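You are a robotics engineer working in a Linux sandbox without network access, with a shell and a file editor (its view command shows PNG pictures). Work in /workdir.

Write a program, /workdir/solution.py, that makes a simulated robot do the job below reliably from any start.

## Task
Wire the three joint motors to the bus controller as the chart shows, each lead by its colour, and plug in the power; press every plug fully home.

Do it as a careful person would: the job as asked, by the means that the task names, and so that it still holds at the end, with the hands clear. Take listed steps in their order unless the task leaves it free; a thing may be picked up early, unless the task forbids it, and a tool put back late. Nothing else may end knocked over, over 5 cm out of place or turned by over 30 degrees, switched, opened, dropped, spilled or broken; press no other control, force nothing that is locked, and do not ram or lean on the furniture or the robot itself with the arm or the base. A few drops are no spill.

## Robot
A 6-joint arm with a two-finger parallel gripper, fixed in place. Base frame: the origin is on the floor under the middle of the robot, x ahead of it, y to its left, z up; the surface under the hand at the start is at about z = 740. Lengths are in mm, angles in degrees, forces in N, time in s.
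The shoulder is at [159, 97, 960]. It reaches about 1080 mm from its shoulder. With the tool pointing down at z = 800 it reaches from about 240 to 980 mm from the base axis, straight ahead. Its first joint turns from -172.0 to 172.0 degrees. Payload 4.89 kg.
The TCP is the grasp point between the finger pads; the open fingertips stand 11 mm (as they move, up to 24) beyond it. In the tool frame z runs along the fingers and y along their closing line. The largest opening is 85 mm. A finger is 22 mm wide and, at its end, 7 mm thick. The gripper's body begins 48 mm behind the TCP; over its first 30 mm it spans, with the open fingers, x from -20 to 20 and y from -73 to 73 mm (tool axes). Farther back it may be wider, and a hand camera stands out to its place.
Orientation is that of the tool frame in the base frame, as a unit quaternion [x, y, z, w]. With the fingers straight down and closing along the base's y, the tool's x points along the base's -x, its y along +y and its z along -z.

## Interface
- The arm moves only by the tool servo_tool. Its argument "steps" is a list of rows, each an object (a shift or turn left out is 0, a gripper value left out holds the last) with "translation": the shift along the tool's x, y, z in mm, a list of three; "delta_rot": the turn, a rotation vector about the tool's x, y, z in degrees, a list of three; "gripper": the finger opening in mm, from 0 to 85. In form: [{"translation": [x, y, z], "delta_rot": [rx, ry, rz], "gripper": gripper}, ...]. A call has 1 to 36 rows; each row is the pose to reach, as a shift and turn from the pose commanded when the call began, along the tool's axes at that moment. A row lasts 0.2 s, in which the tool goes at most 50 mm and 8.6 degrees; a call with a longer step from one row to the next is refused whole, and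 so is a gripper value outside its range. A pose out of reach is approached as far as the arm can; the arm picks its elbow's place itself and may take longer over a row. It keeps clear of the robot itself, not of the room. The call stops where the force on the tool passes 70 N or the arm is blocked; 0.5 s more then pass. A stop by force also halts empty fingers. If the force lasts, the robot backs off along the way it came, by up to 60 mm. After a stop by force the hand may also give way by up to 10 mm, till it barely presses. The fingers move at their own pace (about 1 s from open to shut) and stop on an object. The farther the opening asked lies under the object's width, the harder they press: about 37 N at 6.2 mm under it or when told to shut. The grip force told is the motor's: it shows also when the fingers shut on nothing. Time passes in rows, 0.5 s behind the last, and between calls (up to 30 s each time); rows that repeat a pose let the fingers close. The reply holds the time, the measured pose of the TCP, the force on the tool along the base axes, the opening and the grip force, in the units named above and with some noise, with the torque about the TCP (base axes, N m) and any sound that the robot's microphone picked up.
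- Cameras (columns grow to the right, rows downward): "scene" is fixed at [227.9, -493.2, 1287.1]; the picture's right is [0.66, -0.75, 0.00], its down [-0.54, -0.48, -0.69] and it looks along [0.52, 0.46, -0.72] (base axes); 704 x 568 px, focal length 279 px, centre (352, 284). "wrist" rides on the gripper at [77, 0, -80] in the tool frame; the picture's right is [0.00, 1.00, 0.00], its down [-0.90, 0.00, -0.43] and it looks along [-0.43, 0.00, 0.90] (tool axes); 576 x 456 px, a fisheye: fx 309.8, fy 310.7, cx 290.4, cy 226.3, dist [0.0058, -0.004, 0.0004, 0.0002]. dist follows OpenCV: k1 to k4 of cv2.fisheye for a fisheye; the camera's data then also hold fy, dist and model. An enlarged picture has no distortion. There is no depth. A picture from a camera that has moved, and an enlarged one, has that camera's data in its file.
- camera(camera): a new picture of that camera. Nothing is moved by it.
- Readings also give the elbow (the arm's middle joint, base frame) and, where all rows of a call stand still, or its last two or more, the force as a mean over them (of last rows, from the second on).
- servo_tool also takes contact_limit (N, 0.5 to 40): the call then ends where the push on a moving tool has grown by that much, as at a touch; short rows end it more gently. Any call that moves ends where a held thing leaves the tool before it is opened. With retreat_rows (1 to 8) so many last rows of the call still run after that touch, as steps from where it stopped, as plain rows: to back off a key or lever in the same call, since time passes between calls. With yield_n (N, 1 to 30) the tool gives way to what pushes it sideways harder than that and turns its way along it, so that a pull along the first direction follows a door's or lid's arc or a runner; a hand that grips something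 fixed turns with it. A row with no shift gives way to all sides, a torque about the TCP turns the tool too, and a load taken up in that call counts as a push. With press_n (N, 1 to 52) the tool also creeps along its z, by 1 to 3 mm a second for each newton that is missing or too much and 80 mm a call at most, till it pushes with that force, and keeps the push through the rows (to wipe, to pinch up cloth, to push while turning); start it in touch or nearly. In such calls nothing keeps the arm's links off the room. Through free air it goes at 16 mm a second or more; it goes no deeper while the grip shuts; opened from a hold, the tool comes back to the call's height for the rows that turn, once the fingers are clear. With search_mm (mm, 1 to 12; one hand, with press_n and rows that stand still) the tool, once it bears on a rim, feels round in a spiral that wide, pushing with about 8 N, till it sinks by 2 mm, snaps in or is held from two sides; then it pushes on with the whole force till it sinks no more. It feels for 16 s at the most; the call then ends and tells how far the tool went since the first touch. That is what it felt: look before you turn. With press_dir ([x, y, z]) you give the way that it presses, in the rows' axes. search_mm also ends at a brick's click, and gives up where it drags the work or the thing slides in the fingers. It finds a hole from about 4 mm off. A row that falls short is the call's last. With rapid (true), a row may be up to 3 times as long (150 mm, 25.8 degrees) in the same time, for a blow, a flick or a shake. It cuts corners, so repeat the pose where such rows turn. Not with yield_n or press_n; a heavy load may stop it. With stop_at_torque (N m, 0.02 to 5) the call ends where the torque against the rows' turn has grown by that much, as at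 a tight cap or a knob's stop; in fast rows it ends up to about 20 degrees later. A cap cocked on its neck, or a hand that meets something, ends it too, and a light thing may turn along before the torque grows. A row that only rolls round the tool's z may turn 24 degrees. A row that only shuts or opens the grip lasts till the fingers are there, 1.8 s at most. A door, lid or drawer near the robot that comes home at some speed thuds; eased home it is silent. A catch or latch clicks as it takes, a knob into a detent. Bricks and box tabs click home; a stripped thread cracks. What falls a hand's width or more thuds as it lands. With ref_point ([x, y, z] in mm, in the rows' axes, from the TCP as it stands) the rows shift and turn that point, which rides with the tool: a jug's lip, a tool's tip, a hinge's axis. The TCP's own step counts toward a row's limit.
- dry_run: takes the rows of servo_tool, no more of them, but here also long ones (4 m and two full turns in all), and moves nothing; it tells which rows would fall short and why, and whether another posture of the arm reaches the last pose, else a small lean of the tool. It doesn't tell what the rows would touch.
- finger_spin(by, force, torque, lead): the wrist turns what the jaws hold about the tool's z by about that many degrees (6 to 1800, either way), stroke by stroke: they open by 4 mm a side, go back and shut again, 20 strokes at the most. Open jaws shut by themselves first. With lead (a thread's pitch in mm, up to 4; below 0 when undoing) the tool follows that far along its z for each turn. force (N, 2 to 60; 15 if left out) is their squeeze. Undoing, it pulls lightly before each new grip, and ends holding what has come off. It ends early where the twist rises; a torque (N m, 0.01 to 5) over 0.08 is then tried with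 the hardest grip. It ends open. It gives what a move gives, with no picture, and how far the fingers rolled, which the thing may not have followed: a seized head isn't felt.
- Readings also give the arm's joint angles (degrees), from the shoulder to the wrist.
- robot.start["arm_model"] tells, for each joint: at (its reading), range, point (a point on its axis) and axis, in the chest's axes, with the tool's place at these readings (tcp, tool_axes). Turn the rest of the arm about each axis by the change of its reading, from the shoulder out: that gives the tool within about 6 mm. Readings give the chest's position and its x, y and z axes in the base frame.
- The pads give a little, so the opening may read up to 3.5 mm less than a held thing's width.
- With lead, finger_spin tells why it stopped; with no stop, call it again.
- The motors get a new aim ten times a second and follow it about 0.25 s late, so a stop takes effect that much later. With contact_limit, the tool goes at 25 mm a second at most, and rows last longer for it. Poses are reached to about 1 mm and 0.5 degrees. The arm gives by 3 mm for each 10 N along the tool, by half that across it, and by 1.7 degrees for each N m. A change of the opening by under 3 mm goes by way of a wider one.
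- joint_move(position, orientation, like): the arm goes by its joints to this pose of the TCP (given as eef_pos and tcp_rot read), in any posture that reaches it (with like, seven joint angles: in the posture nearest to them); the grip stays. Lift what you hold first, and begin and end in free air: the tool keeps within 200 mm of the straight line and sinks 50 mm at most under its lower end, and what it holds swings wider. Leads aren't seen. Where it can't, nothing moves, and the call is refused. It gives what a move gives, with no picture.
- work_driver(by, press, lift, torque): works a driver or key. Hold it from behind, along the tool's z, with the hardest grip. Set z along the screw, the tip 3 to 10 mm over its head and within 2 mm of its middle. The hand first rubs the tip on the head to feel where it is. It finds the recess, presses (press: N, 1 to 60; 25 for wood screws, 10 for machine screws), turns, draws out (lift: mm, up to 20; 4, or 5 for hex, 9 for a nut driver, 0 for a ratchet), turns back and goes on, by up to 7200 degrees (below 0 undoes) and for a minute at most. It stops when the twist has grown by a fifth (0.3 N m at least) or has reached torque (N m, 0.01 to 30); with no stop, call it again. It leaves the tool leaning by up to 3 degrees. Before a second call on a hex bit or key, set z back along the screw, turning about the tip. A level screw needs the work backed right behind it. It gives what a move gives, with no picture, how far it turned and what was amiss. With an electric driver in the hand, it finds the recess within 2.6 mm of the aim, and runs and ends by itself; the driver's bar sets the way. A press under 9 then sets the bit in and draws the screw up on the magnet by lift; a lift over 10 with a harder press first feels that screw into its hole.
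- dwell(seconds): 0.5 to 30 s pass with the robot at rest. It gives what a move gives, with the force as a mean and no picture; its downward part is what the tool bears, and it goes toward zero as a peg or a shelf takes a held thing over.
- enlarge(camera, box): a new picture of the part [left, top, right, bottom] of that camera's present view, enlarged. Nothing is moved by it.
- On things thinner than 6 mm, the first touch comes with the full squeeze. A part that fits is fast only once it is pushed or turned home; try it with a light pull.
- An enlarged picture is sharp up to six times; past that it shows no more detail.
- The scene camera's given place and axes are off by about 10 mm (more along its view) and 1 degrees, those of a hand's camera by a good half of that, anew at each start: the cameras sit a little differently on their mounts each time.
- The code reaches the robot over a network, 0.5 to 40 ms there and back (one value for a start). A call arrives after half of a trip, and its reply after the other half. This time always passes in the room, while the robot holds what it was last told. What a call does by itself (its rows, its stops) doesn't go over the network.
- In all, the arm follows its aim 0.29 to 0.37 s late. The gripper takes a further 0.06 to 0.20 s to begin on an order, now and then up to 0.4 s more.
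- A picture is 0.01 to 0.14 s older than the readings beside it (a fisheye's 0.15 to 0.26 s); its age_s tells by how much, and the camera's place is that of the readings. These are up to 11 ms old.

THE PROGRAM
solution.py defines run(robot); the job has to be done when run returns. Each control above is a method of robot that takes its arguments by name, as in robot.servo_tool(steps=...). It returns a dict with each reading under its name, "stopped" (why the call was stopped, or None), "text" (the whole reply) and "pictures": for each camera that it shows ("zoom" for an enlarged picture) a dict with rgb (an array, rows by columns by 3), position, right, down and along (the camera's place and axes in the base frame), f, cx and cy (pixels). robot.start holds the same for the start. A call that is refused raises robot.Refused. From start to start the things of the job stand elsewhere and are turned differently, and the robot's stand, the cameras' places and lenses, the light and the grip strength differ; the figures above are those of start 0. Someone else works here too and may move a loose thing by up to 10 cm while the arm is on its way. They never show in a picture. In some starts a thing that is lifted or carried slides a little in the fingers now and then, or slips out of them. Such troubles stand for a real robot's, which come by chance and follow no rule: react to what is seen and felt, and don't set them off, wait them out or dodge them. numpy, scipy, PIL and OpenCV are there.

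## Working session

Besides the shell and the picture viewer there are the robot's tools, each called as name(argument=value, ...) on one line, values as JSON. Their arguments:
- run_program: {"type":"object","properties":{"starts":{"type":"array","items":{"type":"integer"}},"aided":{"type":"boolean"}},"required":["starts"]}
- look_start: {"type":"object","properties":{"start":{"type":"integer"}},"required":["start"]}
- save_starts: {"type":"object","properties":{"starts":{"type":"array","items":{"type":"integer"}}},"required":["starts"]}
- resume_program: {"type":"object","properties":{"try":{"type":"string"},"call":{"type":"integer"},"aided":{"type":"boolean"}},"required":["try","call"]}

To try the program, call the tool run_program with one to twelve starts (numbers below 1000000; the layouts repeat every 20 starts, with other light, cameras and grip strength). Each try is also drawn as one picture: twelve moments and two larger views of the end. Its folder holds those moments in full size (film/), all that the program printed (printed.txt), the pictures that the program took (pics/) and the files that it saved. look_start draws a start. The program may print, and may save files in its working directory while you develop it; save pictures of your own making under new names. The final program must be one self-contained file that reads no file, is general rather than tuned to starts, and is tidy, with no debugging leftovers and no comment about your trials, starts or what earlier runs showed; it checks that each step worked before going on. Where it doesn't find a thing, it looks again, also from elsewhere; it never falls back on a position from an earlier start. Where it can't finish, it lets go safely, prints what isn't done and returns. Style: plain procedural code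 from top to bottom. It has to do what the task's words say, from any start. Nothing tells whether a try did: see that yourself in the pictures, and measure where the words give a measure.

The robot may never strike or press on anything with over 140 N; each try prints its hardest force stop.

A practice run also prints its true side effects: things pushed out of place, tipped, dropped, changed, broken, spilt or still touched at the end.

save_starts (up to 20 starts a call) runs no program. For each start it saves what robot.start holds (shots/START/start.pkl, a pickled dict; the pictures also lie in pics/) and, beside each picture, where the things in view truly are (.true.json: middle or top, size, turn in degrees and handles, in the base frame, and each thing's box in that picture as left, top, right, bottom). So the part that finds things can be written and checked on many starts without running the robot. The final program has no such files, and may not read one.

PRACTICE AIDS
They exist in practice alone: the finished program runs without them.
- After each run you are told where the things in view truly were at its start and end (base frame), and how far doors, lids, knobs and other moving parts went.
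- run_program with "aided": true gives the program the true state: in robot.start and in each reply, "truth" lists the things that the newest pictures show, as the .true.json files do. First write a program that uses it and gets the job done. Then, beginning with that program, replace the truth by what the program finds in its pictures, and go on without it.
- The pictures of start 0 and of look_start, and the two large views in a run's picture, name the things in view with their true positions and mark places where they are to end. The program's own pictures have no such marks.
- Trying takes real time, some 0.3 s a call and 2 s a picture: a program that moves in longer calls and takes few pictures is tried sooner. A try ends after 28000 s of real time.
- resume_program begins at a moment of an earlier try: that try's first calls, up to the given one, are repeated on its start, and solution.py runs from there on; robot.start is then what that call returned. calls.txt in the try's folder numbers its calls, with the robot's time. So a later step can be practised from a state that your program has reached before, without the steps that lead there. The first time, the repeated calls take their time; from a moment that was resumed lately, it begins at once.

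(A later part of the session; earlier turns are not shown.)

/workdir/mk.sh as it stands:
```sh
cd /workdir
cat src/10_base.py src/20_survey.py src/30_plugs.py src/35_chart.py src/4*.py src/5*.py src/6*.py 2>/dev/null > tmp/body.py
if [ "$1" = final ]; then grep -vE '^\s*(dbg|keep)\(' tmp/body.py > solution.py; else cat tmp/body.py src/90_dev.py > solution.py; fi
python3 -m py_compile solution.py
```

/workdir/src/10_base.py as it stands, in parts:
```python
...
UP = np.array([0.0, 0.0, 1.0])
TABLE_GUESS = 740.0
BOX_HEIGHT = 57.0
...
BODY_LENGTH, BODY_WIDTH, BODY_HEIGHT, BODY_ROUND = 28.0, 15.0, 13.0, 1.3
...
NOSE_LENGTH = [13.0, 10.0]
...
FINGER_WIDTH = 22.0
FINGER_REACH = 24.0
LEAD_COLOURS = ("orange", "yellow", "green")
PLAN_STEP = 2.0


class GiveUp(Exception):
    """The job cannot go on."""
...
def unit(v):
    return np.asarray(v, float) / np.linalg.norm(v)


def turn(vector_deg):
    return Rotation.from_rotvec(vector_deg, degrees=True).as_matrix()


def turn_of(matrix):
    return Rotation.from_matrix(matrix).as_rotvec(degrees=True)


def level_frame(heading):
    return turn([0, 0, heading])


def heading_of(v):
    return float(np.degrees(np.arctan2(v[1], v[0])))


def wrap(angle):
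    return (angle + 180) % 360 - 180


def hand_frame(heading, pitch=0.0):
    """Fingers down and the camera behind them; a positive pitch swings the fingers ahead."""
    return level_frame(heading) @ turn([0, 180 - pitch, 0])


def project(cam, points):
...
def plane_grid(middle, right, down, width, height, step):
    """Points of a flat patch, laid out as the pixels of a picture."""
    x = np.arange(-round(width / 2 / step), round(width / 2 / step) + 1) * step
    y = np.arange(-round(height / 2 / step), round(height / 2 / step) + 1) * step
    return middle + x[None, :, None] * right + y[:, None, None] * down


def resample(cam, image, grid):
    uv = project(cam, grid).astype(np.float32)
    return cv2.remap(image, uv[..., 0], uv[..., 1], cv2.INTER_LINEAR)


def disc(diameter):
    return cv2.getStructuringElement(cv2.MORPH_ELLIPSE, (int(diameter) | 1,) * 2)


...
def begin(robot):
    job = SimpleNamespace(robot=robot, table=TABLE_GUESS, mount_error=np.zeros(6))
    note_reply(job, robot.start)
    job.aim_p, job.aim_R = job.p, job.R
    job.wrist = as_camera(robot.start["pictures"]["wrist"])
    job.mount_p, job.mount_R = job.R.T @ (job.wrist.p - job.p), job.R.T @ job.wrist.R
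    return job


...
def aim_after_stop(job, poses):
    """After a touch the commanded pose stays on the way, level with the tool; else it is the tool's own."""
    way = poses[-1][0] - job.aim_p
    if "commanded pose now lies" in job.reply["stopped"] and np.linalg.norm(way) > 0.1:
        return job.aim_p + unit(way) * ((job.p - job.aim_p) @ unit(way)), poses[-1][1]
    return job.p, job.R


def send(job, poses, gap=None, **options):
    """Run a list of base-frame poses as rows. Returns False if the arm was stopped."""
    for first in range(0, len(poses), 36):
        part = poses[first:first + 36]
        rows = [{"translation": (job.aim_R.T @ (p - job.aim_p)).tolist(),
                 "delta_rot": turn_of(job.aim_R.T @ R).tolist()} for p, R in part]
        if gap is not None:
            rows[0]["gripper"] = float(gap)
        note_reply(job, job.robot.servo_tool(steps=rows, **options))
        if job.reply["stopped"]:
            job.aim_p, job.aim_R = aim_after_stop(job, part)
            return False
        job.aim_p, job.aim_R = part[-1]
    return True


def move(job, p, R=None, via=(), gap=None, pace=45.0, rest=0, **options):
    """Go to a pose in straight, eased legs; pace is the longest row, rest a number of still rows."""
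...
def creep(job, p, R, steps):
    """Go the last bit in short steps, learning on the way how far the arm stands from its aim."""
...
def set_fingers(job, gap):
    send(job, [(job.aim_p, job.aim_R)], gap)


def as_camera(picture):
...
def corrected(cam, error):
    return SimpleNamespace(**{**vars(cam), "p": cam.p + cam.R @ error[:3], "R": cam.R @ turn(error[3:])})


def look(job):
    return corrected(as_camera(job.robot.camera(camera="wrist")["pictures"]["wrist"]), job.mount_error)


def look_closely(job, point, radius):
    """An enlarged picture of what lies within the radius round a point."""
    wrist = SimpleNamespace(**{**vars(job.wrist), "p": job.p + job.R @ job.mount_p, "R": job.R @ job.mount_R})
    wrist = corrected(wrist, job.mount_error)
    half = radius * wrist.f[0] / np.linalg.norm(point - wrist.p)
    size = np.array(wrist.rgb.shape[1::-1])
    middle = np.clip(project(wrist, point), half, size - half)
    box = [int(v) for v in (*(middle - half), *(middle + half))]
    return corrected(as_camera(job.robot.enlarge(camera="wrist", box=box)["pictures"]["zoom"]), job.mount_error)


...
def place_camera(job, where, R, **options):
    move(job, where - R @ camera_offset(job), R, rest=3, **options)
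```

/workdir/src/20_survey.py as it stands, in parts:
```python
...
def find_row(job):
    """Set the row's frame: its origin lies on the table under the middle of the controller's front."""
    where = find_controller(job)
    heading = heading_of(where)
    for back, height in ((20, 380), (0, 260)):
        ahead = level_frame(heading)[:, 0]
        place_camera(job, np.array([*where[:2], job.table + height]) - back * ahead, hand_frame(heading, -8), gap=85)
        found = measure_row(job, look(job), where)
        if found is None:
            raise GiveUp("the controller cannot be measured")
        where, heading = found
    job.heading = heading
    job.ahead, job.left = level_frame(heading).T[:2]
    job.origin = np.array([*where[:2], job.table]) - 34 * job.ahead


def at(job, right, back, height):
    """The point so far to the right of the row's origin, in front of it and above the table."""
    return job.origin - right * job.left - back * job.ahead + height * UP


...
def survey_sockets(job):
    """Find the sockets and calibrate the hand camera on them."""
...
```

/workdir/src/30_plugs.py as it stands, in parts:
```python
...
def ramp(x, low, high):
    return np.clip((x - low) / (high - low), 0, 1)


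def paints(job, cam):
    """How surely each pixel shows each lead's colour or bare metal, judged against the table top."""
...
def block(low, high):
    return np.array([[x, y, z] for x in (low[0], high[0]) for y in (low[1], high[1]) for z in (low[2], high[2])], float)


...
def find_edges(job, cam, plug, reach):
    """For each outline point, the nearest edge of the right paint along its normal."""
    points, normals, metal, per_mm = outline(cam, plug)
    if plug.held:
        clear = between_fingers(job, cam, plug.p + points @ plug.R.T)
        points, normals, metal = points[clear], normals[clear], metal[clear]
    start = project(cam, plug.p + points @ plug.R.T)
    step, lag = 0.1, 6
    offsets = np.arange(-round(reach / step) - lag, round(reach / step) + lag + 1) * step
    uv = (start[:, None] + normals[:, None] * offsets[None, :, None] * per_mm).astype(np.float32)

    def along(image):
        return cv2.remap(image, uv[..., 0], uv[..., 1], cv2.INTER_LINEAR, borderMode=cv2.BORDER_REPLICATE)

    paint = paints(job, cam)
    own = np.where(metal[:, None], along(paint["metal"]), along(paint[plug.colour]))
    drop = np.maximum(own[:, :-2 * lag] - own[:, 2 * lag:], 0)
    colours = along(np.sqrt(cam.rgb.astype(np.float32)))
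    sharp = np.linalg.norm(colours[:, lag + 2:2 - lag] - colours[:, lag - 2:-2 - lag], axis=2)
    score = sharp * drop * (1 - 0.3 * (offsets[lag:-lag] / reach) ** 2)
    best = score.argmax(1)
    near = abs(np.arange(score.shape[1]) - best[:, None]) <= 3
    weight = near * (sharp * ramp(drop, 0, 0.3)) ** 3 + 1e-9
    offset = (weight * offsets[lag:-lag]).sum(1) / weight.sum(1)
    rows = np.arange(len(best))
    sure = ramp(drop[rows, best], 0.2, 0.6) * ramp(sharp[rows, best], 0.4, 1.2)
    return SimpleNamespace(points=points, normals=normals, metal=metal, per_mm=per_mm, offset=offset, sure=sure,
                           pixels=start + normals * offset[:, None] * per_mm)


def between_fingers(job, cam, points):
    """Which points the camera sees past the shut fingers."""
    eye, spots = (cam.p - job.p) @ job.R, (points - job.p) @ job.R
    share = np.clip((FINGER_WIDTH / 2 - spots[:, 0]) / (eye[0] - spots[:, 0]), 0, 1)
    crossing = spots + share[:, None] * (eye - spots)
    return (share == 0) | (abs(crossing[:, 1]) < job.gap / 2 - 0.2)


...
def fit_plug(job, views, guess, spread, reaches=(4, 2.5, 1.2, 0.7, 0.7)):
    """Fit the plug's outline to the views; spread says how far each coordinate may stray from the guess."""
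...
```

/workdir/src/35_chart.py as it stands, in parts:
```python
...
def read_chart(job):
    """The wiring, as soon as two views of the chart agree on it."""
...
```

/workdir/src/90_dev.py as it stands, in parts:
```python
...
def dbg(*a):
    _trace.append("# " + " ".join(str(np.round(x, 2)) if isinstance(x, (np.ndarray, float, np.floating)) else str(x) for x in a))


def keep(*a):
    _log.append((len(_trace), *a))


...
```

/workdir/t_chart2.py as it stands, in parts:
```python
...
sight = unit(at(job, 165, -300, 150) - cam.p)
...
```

View /workdir/tmp/a.png

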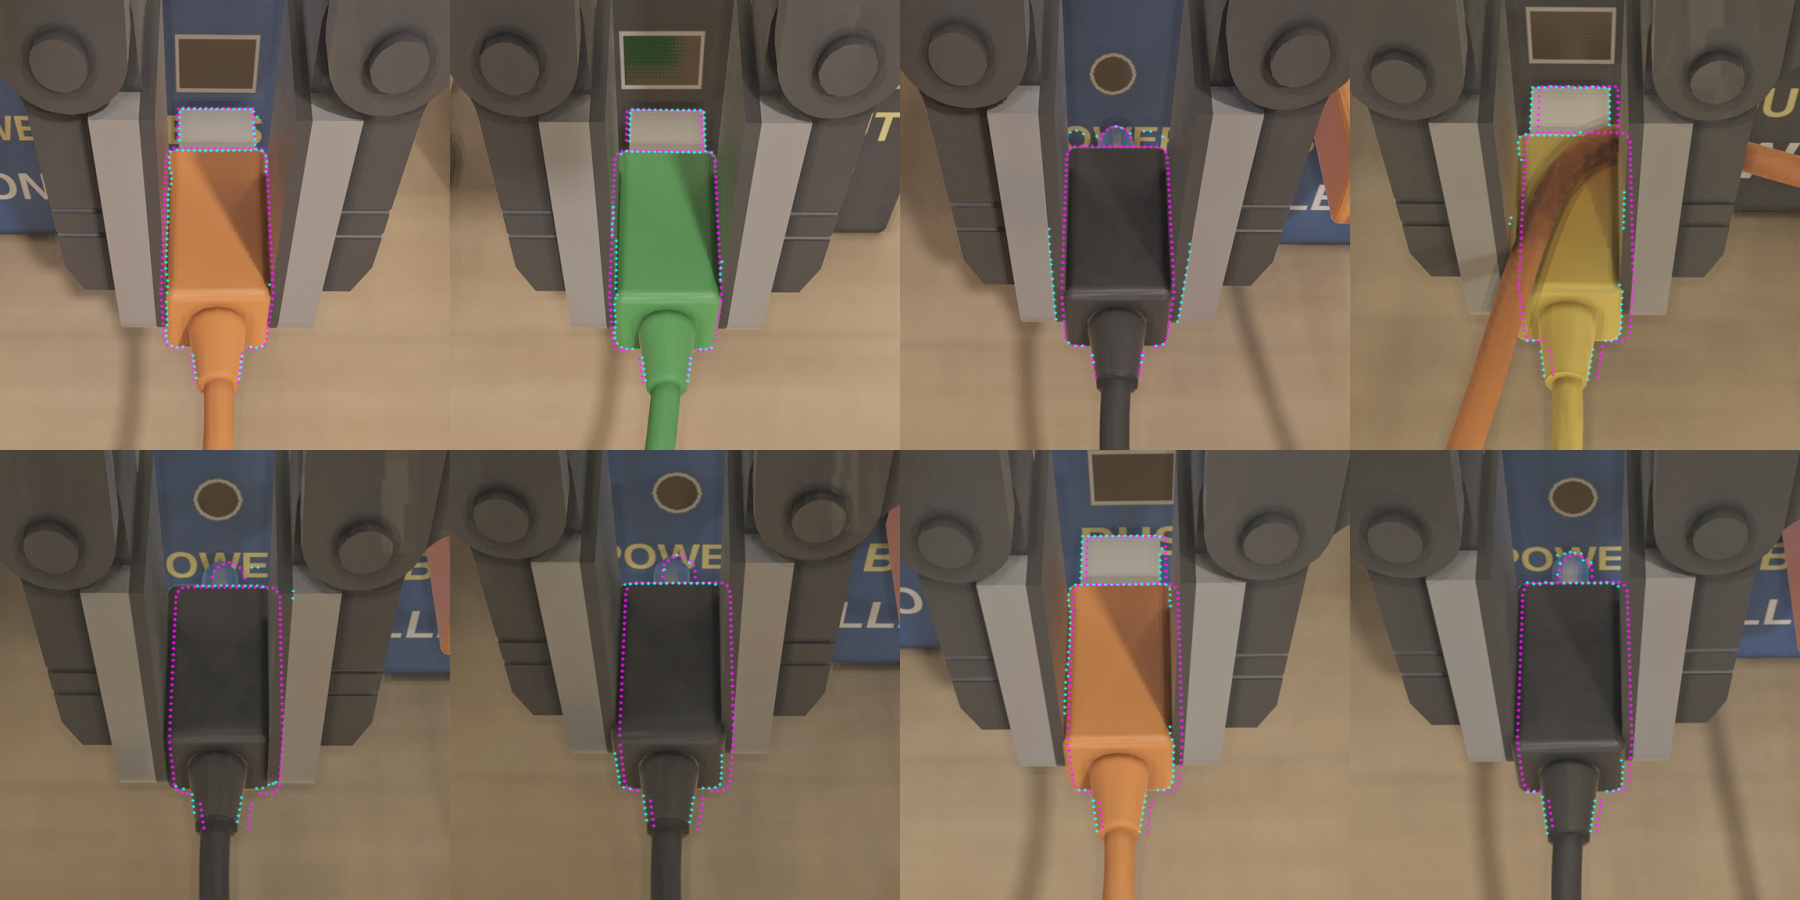

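```bash
cd /workdir && python3 - <<'E'
import pickle
st=pickle.load(open('shots/0/start.pkl','rb'))
print([(j['at'],j['range']) for j in st['arm_model']['joints']] if 'joints' in st['arm_model'] else st['arm_model'])
b=open('src/10_base.py').read()
b=b.replace('''        if job.reply["stopped"]:
            job.aim_p, job.aim_R = aim_after_stop(job, part)
            return False
''','''        if job.reply["stopped"] or "out of reach" in job.reply["text"] or np.linalg.norm(job.p - part[-1][0]) > 15:
            job.aim_p, job.aim_R = aim_after_stop(job, part)
            return False
''').replace('''in job.reply["stopped"] and np''','''in job.reply["text"] and np''').replace("Returns False if the arm was stopped.","Returns False if the arm was stopped or fell short.")
b=b.replace('''def look(job):
    return corrected(as_camera(job.robot.camera(camera="wrist")["pictures"]["wrist"]), job.mount_error)
''','''def hand_view(job, picture):
    cam = corrected(as_camera(picture), job.mount_error)
    cam.hand_p, cam.hand_R = job.p, job.R
    return cam


def look(job):
    return hand_view(job, job.robot.camera(camera="wrist")["pictures"]["wrist"])
''').replace('''    return corrected(as_camera(job.robot.enlarge(camera="wrist", box=box)["pictures"]["zoom"]), job.mount_error)''','''    return hand_view(job, job.robot.enlarge(camera="wrist", box=box)["pictures"]["zoom"])''')
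b=b.replace("job = SimpleNamespace(robot=robot, table=TABLE_GUESS, mount_error=np.zeros(6))","job = SimpleNamespace(robot=robot, table=TABLE_GUESS, mount_error=np.zeros(6), grip_offset=0.0, seated={})")
b=b.replace("PLAN_STEP = 2.0\n","PLAN_STEP = 2.0\nCABLE_LENGTH = 270.0\nCARRY_HEIGHT = 68.0\n")
open('src/10_base.py','w').write(b)
s=open('src/20_survey.py').read()
s=s.replace("((20, 380), (0, 260))","((50, 320), (20, 250))")
open('src/20_survey.py','w').write(s)
s=open('src/30_plugs.py').read()
s=s.replace('''        clear = between_fingers(job, cam, plug.p + points @ plug.R.T)
''','''        clear = between_fingers(job, cam, plug.p + points @ plug.R.T, abs(points[:, 1]) > BODY_WIDTH / 2 - 1.2)
''').replace('''def between_fingers(job, cam, points):
    """Which points the camera sees past the shut fingers."""''','''def between_fingers(job, cam, points, on_flank):
    """Which points the camera sees past the shut fingers and out of the pads' shadow."""''').replace('''    return (share == 0) | (abs(crossing[:, 1]) < job.gap / 2 - 0.2)''','''    return (spots[:, 0] > FINGER_WIDTH / 2 + 1) | (abs(crossing[:, 1] - job.grip_offset) < job.gap / 2 - 0.2) & ~on_flank''')
open('src/30_plugs.py','w').write(s)
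E
cat > src/40_loose.py <<'E'

# ---------------------------------------------------------------- finding loose plugs

def plug_at(colour, p, R, held=False):
    return SimpleNamespace(colour=colour, p=np.asarray(p, float), R=R, held=held)


def home_pose(job, colour, socket):
    return plug_at(colour, job.sockets[socket] - BODY_LENGTH / 2 * job.ahead, level_frame(job.heading))


def in_row(job, points):
    """Points as (to the right, in front, above the table) of the row's origin."""
    return (np.asarray(points) - job.origin) @ np.column_stack([-job.left, -job.ahead, UP])


def free_sockets(job, colour):
    return [socket for socket in job.wiring[colour] if socket not in job.seated]


def seated_solids(job):
    plugs = [home_pose(job, colour, socket) for socket, colour in job.seated.items()]
    return [plug.p + block([-20, -9.5, -8], [15, 9.5, 8.5]) @ plug.R.T for plug in plugs]


def open_view(job, cam, name, solids=()):
    """1 where the picture can show a lead's paint: not on the open fingers or the solids, nor, if dull, on the boxes."""
    solids = [*solids, *(cam.hand_p + block([-14, side * 40, -30], [14, side * 75, 14]) @ cam.hand_R.T for side in (1, -1))]
    if name in ("black", "metal"):
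        solids += [np.array([at(job, *corner) for corner in block([right, -110, 0], [right + 20, 1, BOX_HEIGHT + 2])])
                   for right in range(-160, 380, 20)]
    mask = np.ones(cam.rgb.shape[:2], np.float32)
    for solid in solids:
        if ((solid - cam.p) @ cam.R[:, 2]).min() > 5:
            cv2.fillConvexPoly(mask, cv2.convexHull(project(cam, solid).clip(-9000, 9000).round().astype(np.int32)), 0)
    return mask


def plug_scores(own, metal):
    """For each point of a plan view, how well a plug fits there, and its best direction."""
    own = own * (cv2.dilate(cv2.erode(own, disc(32 / PLAN_STEP)), disc(50 / PLAN_STEP)) < 0.5)
    x, y = np.meshgrid(*[np.arange(-32, 33, PLAN_STEP, np.float32)] * 2)
    best, direction = np.full(own.shape, -9.0, np.float32), np.zeros(own.shape)
    for angle in range(0, 360, 15):
        c, s = np.cos(np.radians(angle)), np.sin(np.radians(angle))
        ahead, aside = x * c + y * s, abs(y * c - x * s)

        def zone(first, last, inner, outer):
            area = (ahead >= first) & (ahead <= last) & (aside >= inner) & (aside <= outer)
            return (area / area.sum()).astype(np.float32)

        painted = (0.8 * zone(-13, 13, 0, 6.5) + 0.2 * zone(-30, -16, 0, 2) - 0.35 * zone(-13, 13, 11, 14)
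                   - 0.3 * zone(18, 26, 0, 5) - 0.2 * zone(-28, -18, 6, 9))
        score = cv2.filter2D(own, -1, painted) + cv2.filter2D(metal, -1, 0.15 * zone(17, 24, 0, 4))
        direction[score > best] = angle
        best = np.maximum(best, score)
    return best, direction


def look_over(job, needed):
    """Find the loose plugs of each colour, from left to right, and map what lies on the table."""
    grid = plane_grid(at(job, 200, 120, 8), -job.left, -job.ahead, 760, 268, PLAN_STEP)
    job.plan = SimpleNamespace(grid=grid, paint={colour: np.zeros(grid.shape[:2]) for colour in job.wiring})
    sightings = {colour: [] for colour in job.wiring}
    stations = [(290, 170, 290, -6), (70, 170, 290, -6), (-30, 200, 230, 0), (180, 230, 200, 10), (430, 170, 260, -6)]
    for count, (right, back, height, pitch) in enumerate(stations):
        place_camera(job, at(job, right, back, height), hand_frame(job.heading, pitch), gap=85)
        cam = look(job)
        plan = {name: resample(cam, layer * open_view(job, cam, name, seated_solids(job)), grid)
                for name, layer in paints(job, cam).items()}
        loose = {}
        for colour in job.wiring:
            job.plan.paint[colour] = np.maximum(job.plan.paint[colour], plan[colour])
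            if free_sockets(job, colour):
                scores, direction = plug_scores(plan[colour], plan["metal"])
                peaks = (scores == cv2.dilate(scores, disc(25 / PLAN_STEP))) & (scores > 0.4)
                for p, angle, score in zip(grid[peaks], direction[peaks], scores[peaks]):
                    plug = plug_at(colour, p - 1.5 * UP, level_frame(job.heading - 90 - angle))
                    plug.score, plug.sight = score - np.linalg.norm((p - cam.p)[:2]) / 1500, unit(p - cam.p)
                    sightings[colour].append(plug)
            plugs = sorted(sightings[colour], key=lambda plug: -plug.score)
            plugs = [a for k, a in enumerate(plugs) if all(np.linalg.norm(a.p - b.p) > 16 for b in plugs[:k])]
            loose[colour] = sorted(plugs[:len(free_sockets(job, colour))], key=lambda plug: -plug.p @ job.left)
        if count and all(sum(plug.score > 0.6 for plug in loose[c]) == len(free_sockets(job, c)) for c in needed):
            break
    dbg("over", {c: [(*in_row(job, q.p)[:2].round().astype(int).tolist(), round(wrap(heading_of(q.R[:, 0]) - job.heading)), round(float(q.score), 2)) for q in v] for c, v in loose.items() if v})
    keep("over", cam, loose)
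    return loose


def close_views(job, point, radius):
    views = []
    for back, left, height in ((60, 90, 175), (0, 0, 195), (60, -90, 175)):
        place_camera(job, point - back * job.ahead + left * job.left + height * UP, hand_frame(job.heading), gap=85)
        views.append(look_closely(job, point, radius))
    return views


def best_fit(job, views, starts):
    """The best of the fits from several starting poses; None if the plug is not there."""
    best = None
    for start in starts:
        plug = fit_plug(job, views, start, np.array([10, 10, 5, 15, 15, 30]), (6, 4, 2.5, 1.2, 0.7))
        if best is None or plug.support > best.support:
            best = plug
        if best.support > (0.6 if plug.colour == "black" else 0.85):
            break
    return best if best.support > 0.35 else None


def inspect(job, guess):
    """A loose plug's pose (it may lie raised, tilted or on its side) and the clutter round it."""
    views = close_views(job, guess.p - 15 * guess.R[:, 0], 78)
    starts = [plug_at(guess.colour, guess.p + guess.sight * rise / guess.sight[2],
                      guess.R @ turn([0, pitch, 0]) @ turn([roll, 0, 0]))
              for rise, pitch in ((0, 0), (8, 20), (8, -20), (16, 50), (28, 0), (28, 40)) for roll in (0, 90, 45, -45)]
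    plug = best_fit(job, views, starts)
    keep("inspect", views, guess, plug)
    return plug, clutter(job, views, guess.p - 15 * guess.R[:, 0])


def clutter(job, views, around):
    """For each paint, the points of a plan grid where the views agree on it, raised to its height there."""
    plan = plane_grid(np.array([*around[:2], job.table]), -job.left, -job.ahead, 150, 150, PLAN_STEP)
    heights = np.arange(-9, 64, 1.5)
    space = (plan + heights[:, None, None, None] * UP).reshape(-1, plan.shape[1], 3)
    maps = [project(cam, space).astype(np.float32) for cam in views]
    found = {}
    for name in (*job.wiring, "metal"):
        agreed, witnesses = 1.0, 0
        for cam, uv in zip(views, maps):
            paint = cv2.GaussianBlur(paints(job, cam)[name], (0, 0), 0.7 * cam.f[0] / np.linalg.norm(around - cam.p))
            known = cv2.remap(open_view(job, cam, name), uv, None, cv2.INTER_NEAREST)
            agreed = np.minimum(agreed, np.maximum(cv2.remap(paint, uv, None, cv2.INTER_LINEAR), 1 - known))
            witnesses = witnesses + known
        filled = (agreed * (witnesses >= 2)).reshape(len(heights), *plan.shape[:2])
        height = np.tensordot(heights, filled ** 4, 1) / ((filled ** 4).sum(0) + 1e-9)
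        there = (filled.max(0) > 0.4) & (height > -3)
        found[name] = plan[there] + np.maximum(height[there], 2)[:, None] * UP
    return found
E
cat > src/45_grips.py <<'E'

# ---------------------------------------------------------------- choosing a grip

def is_flat(plug):
    return abs(plug.R[2, 2]) >= abs(plug.R[2, 1])


def hindrance(points, tips, heading, gap, inner):
    """How many of the points lie where the fingers and their links come down and shut to the inner width."""
    x, y, z = ((points - tips) @ level_frame(heading)).T
    out = abs(y) - gap / 2
    in_finger = (abs(x) < FINGER_WIDTH / 2 + 1) & (abs(y) > inner / 2) & (out < 15)
    underside = np.where(in_finger, np.interp(out, [8, 15], [0, 8]), np.interp(out, [14, 28, 32, 55], [37, 43, 50, 85]))
    return float((ramp(z + 2 - underside, 0, 3) * (abs(x) < np.where(out < 5, 21, 16))).sum())


def grip_cost(job, points, grip):
    """Cables in the way count little, the boxes and the seated plugs much."""
    hard = [at(job, right, back, BOX_HEIGHT) for right in range(-160, 380, 4) for back in (2, -10)]
    for socket in job.seated:
        hard += [job.sockets[socket] + side * job.left - back * job.ahead + 6 * UP
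                 for side in (-8, 0, 8) for back in range(0, 36, 4)]
    shape = grip.tips, grip.heading, grip.gap, grip.inner
    return hindrance(points, *shape) + 30 * hindrance(np.array(hard), *shape)


def without_plug(found, plug):
    """The clutter that is not the plug itself."""
    rest = []
    for name, points in found.items():
        x, y, _ = ((points - plug.p) @ level_frame(heading_of(plug.R[:, 0]))).T
        own = (x > -28) & (x < 31) & (abs(y) < (11 if name == plug.colour else 9.5))
        rest.append(points[~own] if name in (plug.colour, "metal") else points)
    return np.vstack(rest)


def pinned(found, plug):
    """Whether another lead lies over the plug or over its cable close behind it."""
    own = found[plug.colour]
    own = own[np.linalg.norm(own - plug.p, axis=1) < 65]
    others = np.vstack([points for name, points in found.items() if name not in (plug.colour, "metal")])
    apart = others[:, None] - own[None]
    over = (np.linalg.norm(apart[..., :2], axis=2) < 3) & (apart[..., 2] > 2.5)
    return over.any(1).sum() >= 3


def body_grip(job, plug, found):
    """The best grip across the plug's body."""
    points, heading = without_plug(found, plug), heading_of(plug.R[:, 0])
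    frame, grips = level_frame(heading), []
    for along in (-2, 1, -5, -8, -11):
        for gap, aside in ((23, 0), (20, 0), (23, 1.5), (23, -1.5)):
            for rise in (0, 3):
                tips = plug.p + along * plug.R[:, 0] + aside * frame[:, 1]
                tips[2] = max(tips[2] - 4, job.table + 2.5) + rise
                grip = SimpleNamespace(tips=tips, heading=heading, gap=gap, inner=12)
                awkward = 0.15 * abs(along + 2) + 0.3 * (23 - gap) + 0.5 * abs(aside) + 0.5 * rise
                grip.cost = grip_cost(job, points, grip) + awkward + 100 * (abs(plug.R[2, 0]) > 0.6)
                grips.append(grip)
    return min(grips, key=lambda grip: grip.cost)


def cable_grip(job, plug, found):
    """The best grip on the cable a little way behind the plug, or None."""
    own, points = found[plug.colour], np.vstack(list(found.values()))
    reached = np.linalg.norm(own - plug.p, axis=1) < 20
    linked = np.linalg.norm(own[:, None] - own[None], axis=2) < 12
    for _ in range(12):
        reached = linked[reached].any(0)
    grips = []
    for point in own[reached][::2]:
        near = own[np.linalg.norm(own - point, axis=1) < 10]
        distance = np.linalg.norm(point - plug.p)
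        if not 27 < distance < 95 or len(near) < 10:
            continue
        _, spread, axes = np.linalg.svd((near - near.mean(0))[:, :2], full_matrices=False)
        if spread[1] > 0.5 * spread[0]:
            continue
        tips = near.mean(0) - 5 * UP
        tips[2] = max(tips[2], job.table + 0.7)
        way = axes[0] * np.sign(axes[0] @ (plug.p - point)[:2])
        grip = SimpleNamespace(tips=tips, heading=heading_of(way), gap=14, inner=8, trail=distance)
        grip.cost = grip_cost(job, points, grip) + abs(distance - 45) / 15
        grips.append(grip)
    return min(grips, key=lambda grip: grip.cost, default=None)


# ---------------------------------------------------------------- choosing a place

def depth_in_loop(job, colour, points, margin):
    """How far the points lie within the ground that this lead will hang over once both its ends are in."""
    right, back, _ = np.moveaxis(in_row(job, points), -1, 0)
    first, last = in_row(job, job.sockets[job.wiring[colour]])[[0, -1], 0]
    half = (last - first) / 2 + margin
    return half * np.maximum(1 - (((right - (first + last) / 2) / half) ** 4 + (back / (140 + margin)) ** 4) ** 0.25, 0)


def free_spot(job, plug, loops=(), trail=0.0):
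    """The nearest roomy place for a plug that points at the row, outside these leads' loops and within its cable's reach."""
    grid = job.plan.grid
    right, back, _ = np.moveaxis(in_row(job, grid), -1, 0)
    distance = np.linalg.norm(grid - plug.p, axis=2)
    taken = sum((paint > 0.4) & ((name != plug.colour) | (distance > 60)) for name, paint in job.plan.paint.items())
    room = cv2.distanceTransform((taken == 0).astype(np.uint8), cv2.DIST_L2, 5) * PLAN_STEP
    cost = distance + np.maximum(back - in_row(job, plug.p)[1], 0)
    for behind, wanted in ((-16, 18), (0, 31), (25, 14), (max(trail, 45), 10)):
        cost += 12 * np.maximum(wanted - np.roll(room, -round(behind / PLAN_STEP), 0), 0)
    for colour in loops:
        cost += 60 * depth_in_loop(job, colour, grid, 42)
    for socket, colour in job.seated.items():
        if colour == plug.colour:
            span = np.linalg.norm(grid - max(trail, 25) * job.ahead - job.sockets[socket] + 40 * job.ahead, axis=2)
            cost += 1e4 * (span > CABLE_LENGTH - 25 - max(trail, 25))
    cost += 1e4 * ((back < 65) | (back + max(trail, 40) > 235) | (right < -75) | (right > (60 if plug.colour == "black" else 470)))
    spot = grid[np.unravel_index(cost.argmin(), cost.shape)]
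    dbg("spot", in_row(job, spot), cost.min())
    return np.array([*spot[:2], job.table + BODY_HEIGHT / 2])
E
cat > src/50_work.py <<'E'

# ---------------------------------------------------------------- picking up and putting down

def take(job, grip):
    """Come down to a grip and shut the fingers. Returns False if something was in the way."""
    R = hand_frame(grip.heading)
    p = grip.tips + FINGER_REACH * UP - job.grip_offset * R[:, 1]
    clear = np.array([*p[:2], job.table + CARRY_HEIGHT + FINGER_REACH])
    if not (move(job, clear, R, gap=grip.gap, rest=2) and move(job, p + 24 * UP, pace=20, contact_limit=5)
            and creep(job, p + 14 * UP, R, 2)):
        return False
    move(job, p, R, pace=5, contact_limit=4)
    dbg("down", (job.p - p) @ level_frame(grip.heading))
    if job.p[2] > p[2] + 3:
        return False
    if job.p[2] < p[2] - 0.8 or job.reply["stopped"]:
        move(job, job.aim_p + 0.8 * UP)
    set_fingers(job, 0)
    return True


def take_plug(job, plug, grip):
    """Grip the plug's body. Returns its pose in the hand's frame, or None."""
    width = BODY_WIDTH if is_flat(plug) else BODY_HEIGHT
    if not take(job, grip) or not width - 1.5 < job.gap < width + 1.3:
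        return None
    p = (plug.p - job.p) @ job.R
    p[1] = job.grip_offset
    axis = plug.R[:, 0] @ job.R
    R = turn([0, np.degrees(np.arctan2(-axis[2], axis[0])), 0]) @ turn([0 if is_flat(plug) else 90, 0, 0])
    return plug_at(plug.colour, p, R, held=True)


def holding(job):
    return 10 < job.gap < 18


def let_go(job):
    """Open a little, so as to spare the neighbours, and rise clear."""
    if job.gap < 19:
        set_fingers(job, 22 if job.gap > 10 else 14)
    move(job, np.array([*job.aim_p[:2], max(job.aim_p[2], job.table + CARRY_HEIGHT + FINGER_REACH)]), pace=15)


def hand_pose_for(hold, p, R):
    """Where the hand must be to put the held plug at this pose."""
    hand = R @ hold.R.T
    return p - hand @ hold.p, hand


def carry(job, p, R, height=CARRY_HEIGHT):
    """Lift the fingertips to the height, cross over and come down to the pose. False if the lead snags or slips."""
    level = max(job.table + height - 4 + FINGER_REACH, p[2])
    for goal, frame in (([*job.aim_p[:2], level], job.aim_R), ([*p[:2], level], R), (p, R)):
        if not move(job, goal, frame, pace=12, contact_limit=6):
            return False
    return True


def put_down(job, hold, spot):
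    """Lay the held plug at the spot, pointing at the row; one that lay on its side is tipped over."""
    frame = level_frame(job.heading)
    pitch = np.degrees(np.arcsin(hold.R[2, 0]))
    R = hand_frame(job.heading, float(np.clip(pitch, -20, 20)))
    p = spot - R @ hold.p
    p[2] = max(p[2] + 0.5 + 27 * abs((R @ hold.R)[2, 0]), job.table + 3 + FINGER_REACH)
    if not is_flat(hold):
        job.roll_way = -getattr(job, "roll_way", 1)
        roll = turn(ROLL * job.roll_way * job.ahead)
        p, R = spot + ROLL_RISE * UP + roll @ (p - spot), roll @ R
    carry(job, p, R, CARRY_HEIGHT if job.seated else 35)
    let_go(job)


ROLL, ROLL_RISE = 50, 10


def tow(job, plug, grip, loops):
    """Draw a plug that cannot be gripped out into the open by its cable."""
    if take(job, grip) and 1.5 < job.gap < 9.5:
        spot = free_spot(job, plug, loops, grip.trail)
        p = spot - grip.trail * job.ahead + (FINGER_REACH - 2) * UP
        R = hand_frame(job.heading)
        if carry(job, p + 35 * (job.ahead + UP), R, 60):
            move(job, p, R, pace=8, contact_limit=5)
    let_go(job)


# ---------------------------------------------------------------- plugging in

def see_hold(job, hold):
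    """How the plug sits in the fingers now and how far its tip has moved in them; None if it is not made out."""
    guess = plug_at(hold.colour, job.p + job.R @ hold.p, job.R @ hold.R, held=True)
    cam = look_closely(job, guess.p, 32)
    plug = fit_plug(job, [cam], guess, np.array([0.6, 0.8, 0.4, 0.2, 1.2, 0.3]), (2, 1.2, 0.7, 0.7))
    dbg("hold", (plug.p - guess.p) @ guess.R, turn_of(guess.R.T @ plug.R), plug.support)
    keep("hold", cam, guess, plug, job.p, job.R, job.gap)
    if plug.support < 0.5:
        return None
    seen = plug_at(hold.colour, (plug.p - job.p) @ job.R, job.R.T @ plug.R, held=True)
    job.grip_offset += 0.5 * (seen.p[1] - job.grip_offset)
    return seen


def press_home(job, p):
    """Push on till the plug bottoms, then ease off. True if it snapped in or the hand got to p."""
    snapped = "snap" in job.reply["text"]
    for _ in range(14):
        if not move(job, job.aim_p + 1.5 * job.ahead, pace=2, rest=2) or not holding(job):
            return False
        snapped |= "snap" in job.reply["text"]
        if -job.force @ job.ahead > (15 if snapped else 19) or (job.p - p) @ job.ahead > 4:
            break
    arrived = snapped or (job.p - p) @ job.ahead > -0.5
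    dbg("pressed", snapped, (job.p - p) @ level_frame(job.heading))
    move(job, job.aim_p + job.ahead * ((job.p - job.aim_p) @ job.ahead), pace=3)
    return arrived


def insert(job, hold, socket):
    """Carry the held plug to its socket and press it home. Returns whether that worked."""
    home = home_pose(job, hold.colour, socket)
    nose = NOSE_LENGTH[hold.colour == "black"]
    standoff = home.p - (nose + 14) * job.ahead
    if not carry(job, *hand_pose_for(hold, standoff, home.R)):
        return False
    for aside, up in ((0, 0), (0, 1.8), (0, -1.8), (1.5, 0), (-1.5, 0)):
        hold = see_hold(job, hold) if holding(job) else None
        if hold is None:
            return False
        p, R = hand_pose_for(hold, home.p + aside * job.left + up * UP, home.R)
        if not creep(job, p - (nose + 3) * job.ahead, R, 4):
            return False
        move(job, p - 2 * job.ahead, R, pace=1.8, contact_limit=9)
        dbg("pushed", (job.p - p) @ home.R, job.force @ home.R)
        if holding(job) and (p - job.p) @ job.ahead < nose - 4.5 and press_home(job, p):
            return True
        move(job, p - (nose + 14) * job.ahead, R, pace=5)
    return False


def check_socket(job, colour, socket):
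    """Look at the plug in a socket. Returns its pose, or None, and the clutter round it."""
    home = home_pose(job, colour, socket)
    views = close_views(job, home.p - 10 * job.ahead, 55)
    starts = [plug_at(colour, home.p + home.R @ [-out, 0, -droop / 3], home.R @ turn([0, -droop, 0]))
              for out, droop in ((0, 0), (6, 0), (6, 15))]
    plug = best_fit(job, views, starts)
    keep("socket", views, home, plug)
    if plug is not None:
        dbg("socket", socket, (plug.p - home.p) @ home.R, turn_of(home.R.T @ plug.R), plug.support)
    if plug is None or np.linalg.norm((plug.p + 22 * plug.R[:, 0] - job.sockets[socket]) @ home.R[:, 1:]) > 5:
        return None, None
    return plug, clutter(job, views, home.p)


def is_home(job, plug, socket):
    home = home_pose(job, plug.colour, socket)
    return (home.p - plug.p) @ job.ahead < 0.6 and np.linalg.norm(np.cross(plug.R[:, 0], job.ahead)) < 0.045


def make_sure(job, colour, socket):
    """See that the plug is fully home, pressing it again if need be. Returns whether it is."""
    job.seated.pop(socket, None)
    for attempt in range(4):
        plug, found = check_socket(job, colour, socket)
        if plug is None:
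            return False
        if is_home(job, plug, socket) or attempt == 3:
            break
        hold = take_plug(job, plug, body_grip(job, plug, found))
        if hold is not None:
            home = home_pose(job, colour, socket)
            p, R = hand_pose_for(hold, home.p, home.R)
            move(job, p + job.ahead * ((job.p - p) @ job.ahead), R, pace=2)
            press_home(job, p)
        let_go(job)
    job.seated[socket] = colour
    return True
E
cat > src/60_main.py <<'E'

# ---------------------------------------------------------------- the order of work

def in_the_way(job, colour, loose):
    """The other leads' plugs that this lead would hang over, those nearest the edge of its loop first."""
    plugs = [plug for name in loose if name != colour for plug in loose[name]]
    depths = [max(depth_in_loop(job, colour, [plug.p, plug.p - 35 * plug.R[:, 0]], 27)) for plug in plugs]
    return sorted(((depth, plug) for depth, plug in zip(depths, plugs) if depth > 0), key=lambda pair: pair[0])


def next_steps(job, colours, loose):
    """The lead to work on and what can be done for it, best first: a plug and its socket, or None to move it aside."""
    def effort(colour):
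        begun = len(free_sockets(job, colour)) < len(job.wiring[colour])
        return -1 if begun else sum(20 + depth for depth, _ in in_the_way(job, colour, loose))

    colour = min((c for c in colours if loose[c]), key=effort)
    plugs, sockets = loose[colour], free_sockets(job, colour)
    pairs = list(zip(plugs, sockets))
    if len(sockets) == 2 and len(plugs) == 1:
        pairs = [(plugs[0], min(sockets, key=lambda k: np.linalg.norm(job.sockets[k] - plugs[0].p)))]
    elif len(pairs) == 2 and sum(plug.p - job.sockets[k] for plug, k in pairs) @ job.left > 0:
        pairs.reverse()
    aside = [] if colour == "black" or job.moved_for.count(colour) >= 5 else in_the_way(job, colour, loose)
    return colour, [(plug, None) for _, plug in aside] + pairs


def do_step(job, colour, plug, socket, grip):
    """Grip a loose plug and put it in its socket, or aside if it has none or does not lie flat."""
    loops = [c for c in LEAD_COLOURS if c != plug.colour and (c == colour or not free_sockets(job, c))]
    if socket is None:
        job.moved_for.append(colour)
    if grip.inner < 10:
        tow(job, plug, grip, loops if socket is None else ())
        return
    hold = take_plug(job, plug, grip)
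    if hold is None:
        let_go(job)
    elif socket is None or not is_flat(hold) or abs(hold.R[2, 0]) > 0.35:
        put_down(job, hold, free_spot(job, plug, loops if socket is None else ()))
    elif insert(job, hold, socket):
        let_go(job)
        job.seated[socket] = colour
    elif holding(job):
        put_down(job, hold, free_spot(job, plug))
    else:
        let_go(job)
        make_sure(job, colour, socket)


def advance(job, colours):
    """Look over the table and take the best step toward wiring these leads."""
    loose = look_over(job, colours)
    if not any(loose[colour] for colour in colours):
        for colour in colours:
            for socket in free_sockets(job, colour):
                make_sure(job, colour, socket)
        return
    colour, steps = next_steps(job, colours, loose)
    options = []
    for guess, socket in steps:
        plug, found = inspect(job, guess)
        if plug is not None:
            grip = body_grip(job, plug, found)
            cost = grip.cost + 8 * pinned(found, plug)
            dbg("option", plug.colour, socket, in_row(job, plug.p), turn_of(level_frame(job.heading).T @ plug.R), plug.support, "cost", grip.cost, cost, grip.gap, (grip.tips - plug.p) @ level_frame(grip.heading))
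            options.append((cost, plug, socket, grip))
            if cost < 6:
                break
        grip = cable_grip(job, plug or guess, found)
        if grip is not None:
            dbg("cable option", in_row(job, grip.tips), grip.cost)
            options.append((grip.cost + 12, plug or guess, socket, grip))
    if options:
        do_step(job, colour, *min(options, key=lambda option: option[0])[1:])


def wire(job, colours):
    """Plug in these leads, then look at every plug that is in; go on till all of them are home."""
    for _ in range(30):
        pending = [colour for colour in colours if free_sockets(job, colour)]
        if pending:
            advance(job, [colour for colour in pending if colour != "black"] or pending)
        elif all([make_sure(job, colour, socket) for socket, colour in sorted(job.seated.items())]):
            return
    raise GiveUp("too many tries")


def run(robot):
    job = begin(robot)
    job.moved_for = []
    try:
        find_row(job)
        survey_sockets(job)
        dbg("mount", job.mount_error, "table", job.table, job.wood)
        job.wiring = {**read_chart(job), "black": [0]}
        wire(job, LEAD_COLOURS)
        wire(job, [*LEAD_COLOURS, "black"])
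        print("Done: all seven plugs are home.")
    except GiveUp as trouble:
        print("Not done:", trouble)
E
sh mk.sh
```

```text
{'at': [-45.6, 4.32, 0.0, 97.01, 101.34, 90.0, -45.59], 'range': [[-170.0, 170.0], [-95.0, 112.0], [0.0, 0.0], [2.0, 164.0], [-66.0, 273.0], [-170.0, 170.0], [-175.0, 175.0]], 'point': [[60.0, 0.0, 0.0], [158.6, 96.6, 0.0], [158.6, 96.6, 0.0], [87.4, -18.0, 423.8], [356.3, -292.6, 346.8], [447.1, -203.7, 346.8], [517.1, -275.2, 246.8]], 'axis': [[0.0, 0.0, 1.0], [0.7144, 0.6997, 0.0], [0.0, 0.0, 0.0], [0.7144, 0.6997, 0.0], [-0.7144, -0.6997, 0.0], [-0.6997, 0.7144, -0.0001], [0.0, 0.0, -1.0]], 'slides': [False, False, False, False, False, False, False], 'tcp': [517.1, -275.2, 104.7], 'tool_axes': [[-1.0, 0.0, 0.0], [0.0, 1.0, 0.0], [0.0, 0.0, -1.0]]}
```

run_program(starts=[0,1,9,11], aided=true)

```text
start 0: the program ran to its end; ended at 823 s after 460 calls; force stops 0; side effects: none; picture: runs/012_start0/film.png
truly, at the start (base frame, mm): orange lead middle [475.0, -196.0, 743.0]; orange plug middle [568.0, -228.0, 746.0], turned -136.0 degrees; orange plug middle [505.0, -290.0, 746.0], turned -136.0 degrees; yellow lead middle [361.0, -256.0, 744.0]; yellow plug middle [443.0, -309.0, 746.0], turned -149.0 degrees; yellow plug middle [368.0, -355.0, 747.0], turned -150.0 degrees; green lead middle [379.0, -317.0, 743.0]; green plug middle [438.0, -396.0, 746.0], turned -170.0 degrees; green plug middle [351.0, -412.0, 746.0], turned -170.0 degrees; power lead middle [627.0, -146.0, 749.0]; black plug middle [638.0, -203.0, 746.0], turned -137.0 degrees
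truly, at the end (base frame, mm): orange lead middle [488.0, -317.0, 773.0]; orange plug middle [605.0, -310.0, 782.0], turned -135.0 degrees; orange plug middle [481.0, -434.0, 782.0], turned -136.0 degrees; yellow lead middle [446.0, -351.0, 773.0]; yellow plug middle [552.0, -364.0, 782.0], turned -135.0 degrees; yellow plug middle [456.0, -460.0, 782.0], turned -135.0 degrees; green lead middle [412.0, -391.0, 771.0]; green plug middle [526.0, -389.0, 782.0], turned -135.0 degrees; green plug middle [411.0, -505.0, 782.0], turned -135.0 degrees; power lead middle [607.0, -197.0, 760.0]; black plug middle [634.0, -279.0, 782.0], turned -135.0 degrees; wiring chart middle [728.0, -631.0, 873.0], turned -148.0 degrees
Done: all seven plugs are home.

start 1: the program ran to its end; ended at 728 s after 413 calls; force stops 0; side effects: none; picture: runs/012_start1/film.png
truly, at the start (base frame, mm): orange lead middle [399.0, -334.0, 743.0]; orange plug middle [499.0, -336.0, 746.0], turned -118.0 degrees; orange plug middle [454.0, -417.0, 746.0], turned -118.0 degrees; yellow lead middle [386.0, -323.0, 744.0]; yellow plug middle [470.0, -381.0, 746.0], turned -149.0 degrees; yellow plug middle [395.0, -413.0, 746.0], turned -142.0 degrees; green lead middle [213.0, -527.0, 743.0]; green plug middle [311.0, -533.0, 746.0], turned -120.0 degrees; green plug middle [267.0, -610.0, 746.0], turned -120.0 degrees; power lead middle [538.0, -229.0, 749.0]; black plug middle [529.0, -297.0, 746.0], turned -137.0 degrees
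truly, at the end (base frame, mm): orange lead middle [422.0, -410.0, 776.0]; orange plug middle [411.0, -505.0, 782.0], turned -136.0 degrees; orange plug middle [534.0, -381.0, 782.0], turned -134.0 degrees; yellow lead middle [396.0, -414.0, 769.0]; yellow plug middle [481.0, -435.0, 782.0], turned -135.0 degrees; yellow plug middle [385.0, -530.0, 782.0], turned -136.0 degrees; green lead middle [341.0, -461.0, 776.0]; green plug middle [455.0, -460.0, 783.0], turned -135.0 degrees; green plug middle [340.0, -576.0, 782.0], turned -135.0 degrees; power lead middle [539.0, -265.0, 761.0]; black plug middle [563.0, -350.0, 782.0], turned -135.0 degrees; wiring chart middle [577.0, -707.0, 873.0], turned -154.0 degrees
Done: all seven plugs are home.

start 9: the program ran to its end; ended at 1236 s after 640 calls; force stops 0; side effects: rig orange lead b is still touched; picture: runs/012_start9/film.png
truly, at the start (base frame, mm): orange lead middle [458.0, -378.0, 744.0]; orange plug middle [545.0, -416.0, 746.0], turned -142.0 degrees; orange plug middle [481.0, -476.0, 746.0], turned -142.0 degrees; yellow lead middle [426.0, -396.0, 743.0]; yellow plug middle [505.0, -451.0, 746.0], turned -150.0 degrees; yellow plug middle [430.0, -495.0, 746.0], turned -153.0 degrees; green lead middle [310.0, -561.0, 743.0]; green plug middle [408.0, -563.0, 746.0], turned -118.0 degrees; green plug middle [367.0, -641.0, 746.0], turned -118.0 degrees; power lead middle [576.0, -334.0, 749.0]; black plug middle [576.0, -396.0, 746.0], turned -133.0 degrees
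truly, at the end (base frame, mm): orange lead middle [366.0, -561.0, 790.0]; orange plug middle [446.0, -611.0, 782.0], turned -135.0 degrees; orange plug middle [406.0, -515.0, 805.0], turned -66.0 degrees; yellow lead middle [409.0, -529.0, 770.0]; yellow plug middle [516.0, -541.0, 782.0], turned -135.0 degrees; yellow plug middle [420.0, -637.0, 782.0], turned -135.0 degrees; green lead middle [376.0, -568.0, 770.0]; green plug middle [491.0, -566.0, 782.0], turned -134.0 degrees; green plug middle [375.0, -682.0, 782.0], turned -135.0 degrees; power lead middle [580.0, -329.0, 749.0]; black plug middle [576.0, -395.0, 746.0], turned -139.0 degrees; wiring chart middle [736.0, -763.0, 873.0], turned -152.0 degrees
Not done: too many tries

start 11: the program ran to its end; ended at 654 s after 366 calls; force stops 0; side effects: none; picture: runs/012_start11/film.png
truly, at the start (base frame, mm): orange lead middle [494.0, -233.0, 743.0]; orange plug middle [583.0, -274.0, 746.0], turned -141.0 degrees; orange plug middle [515.0, -329.0, 746.0], turned -141.0 degrees; yellow lead middle [287.0, -405.0, 743.0]; yellow plug middle [386.0, -409.0, 746.0], turned -119.0 degrees; yellow plug middle [343.0, -486.0, 746.0], turned -119.0 degrees; green lead middle [191.0, -507.0, 743.0]; green plug middle [288.0, -525.0, 746.0], turned -127.0 degrees; green plug middle [235.0, -595.0, 746.0], turned -127.0 degrees; power lead middle [571.0, -282.0, 754.0]; black plug middle [572.0, -370.0, 746.0], turned -138.0 degrees
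truly, at the end (base frame, mm): orange lead middle [453.0, -423.0, 773.0]; orange plug middle [570.0, -416.0, 782.0], turned -135.0 degrees; orange plug middle [446.0, -540.0, 782.0], turned -135.0 degrees; yellow lead middle [409.0, -459.0, 769.0]; yellow plug middle [516.0, -470.0, 782.0], turned -135.0 degrees; yellow plug middle [421.0, -566.0, 782.0], turned -135.0 degrees; green lead middle [376.0, -496.0, 775.0]; green plug middle [491.0, -495.0, 783.0], turned -135.0 degrees; green plug middle [375.0, -611.0, 782.0], turned -135.0 degrees; power lead middle [577.0, -295.0, 761.0]; black plug middle [599.0, -385.0, 781.0], turned -135.0 degrees; wiring chart middle [735.0, -718.0, 873.0], turned -129.0 degrees
Done: all seven plugs are home.
```

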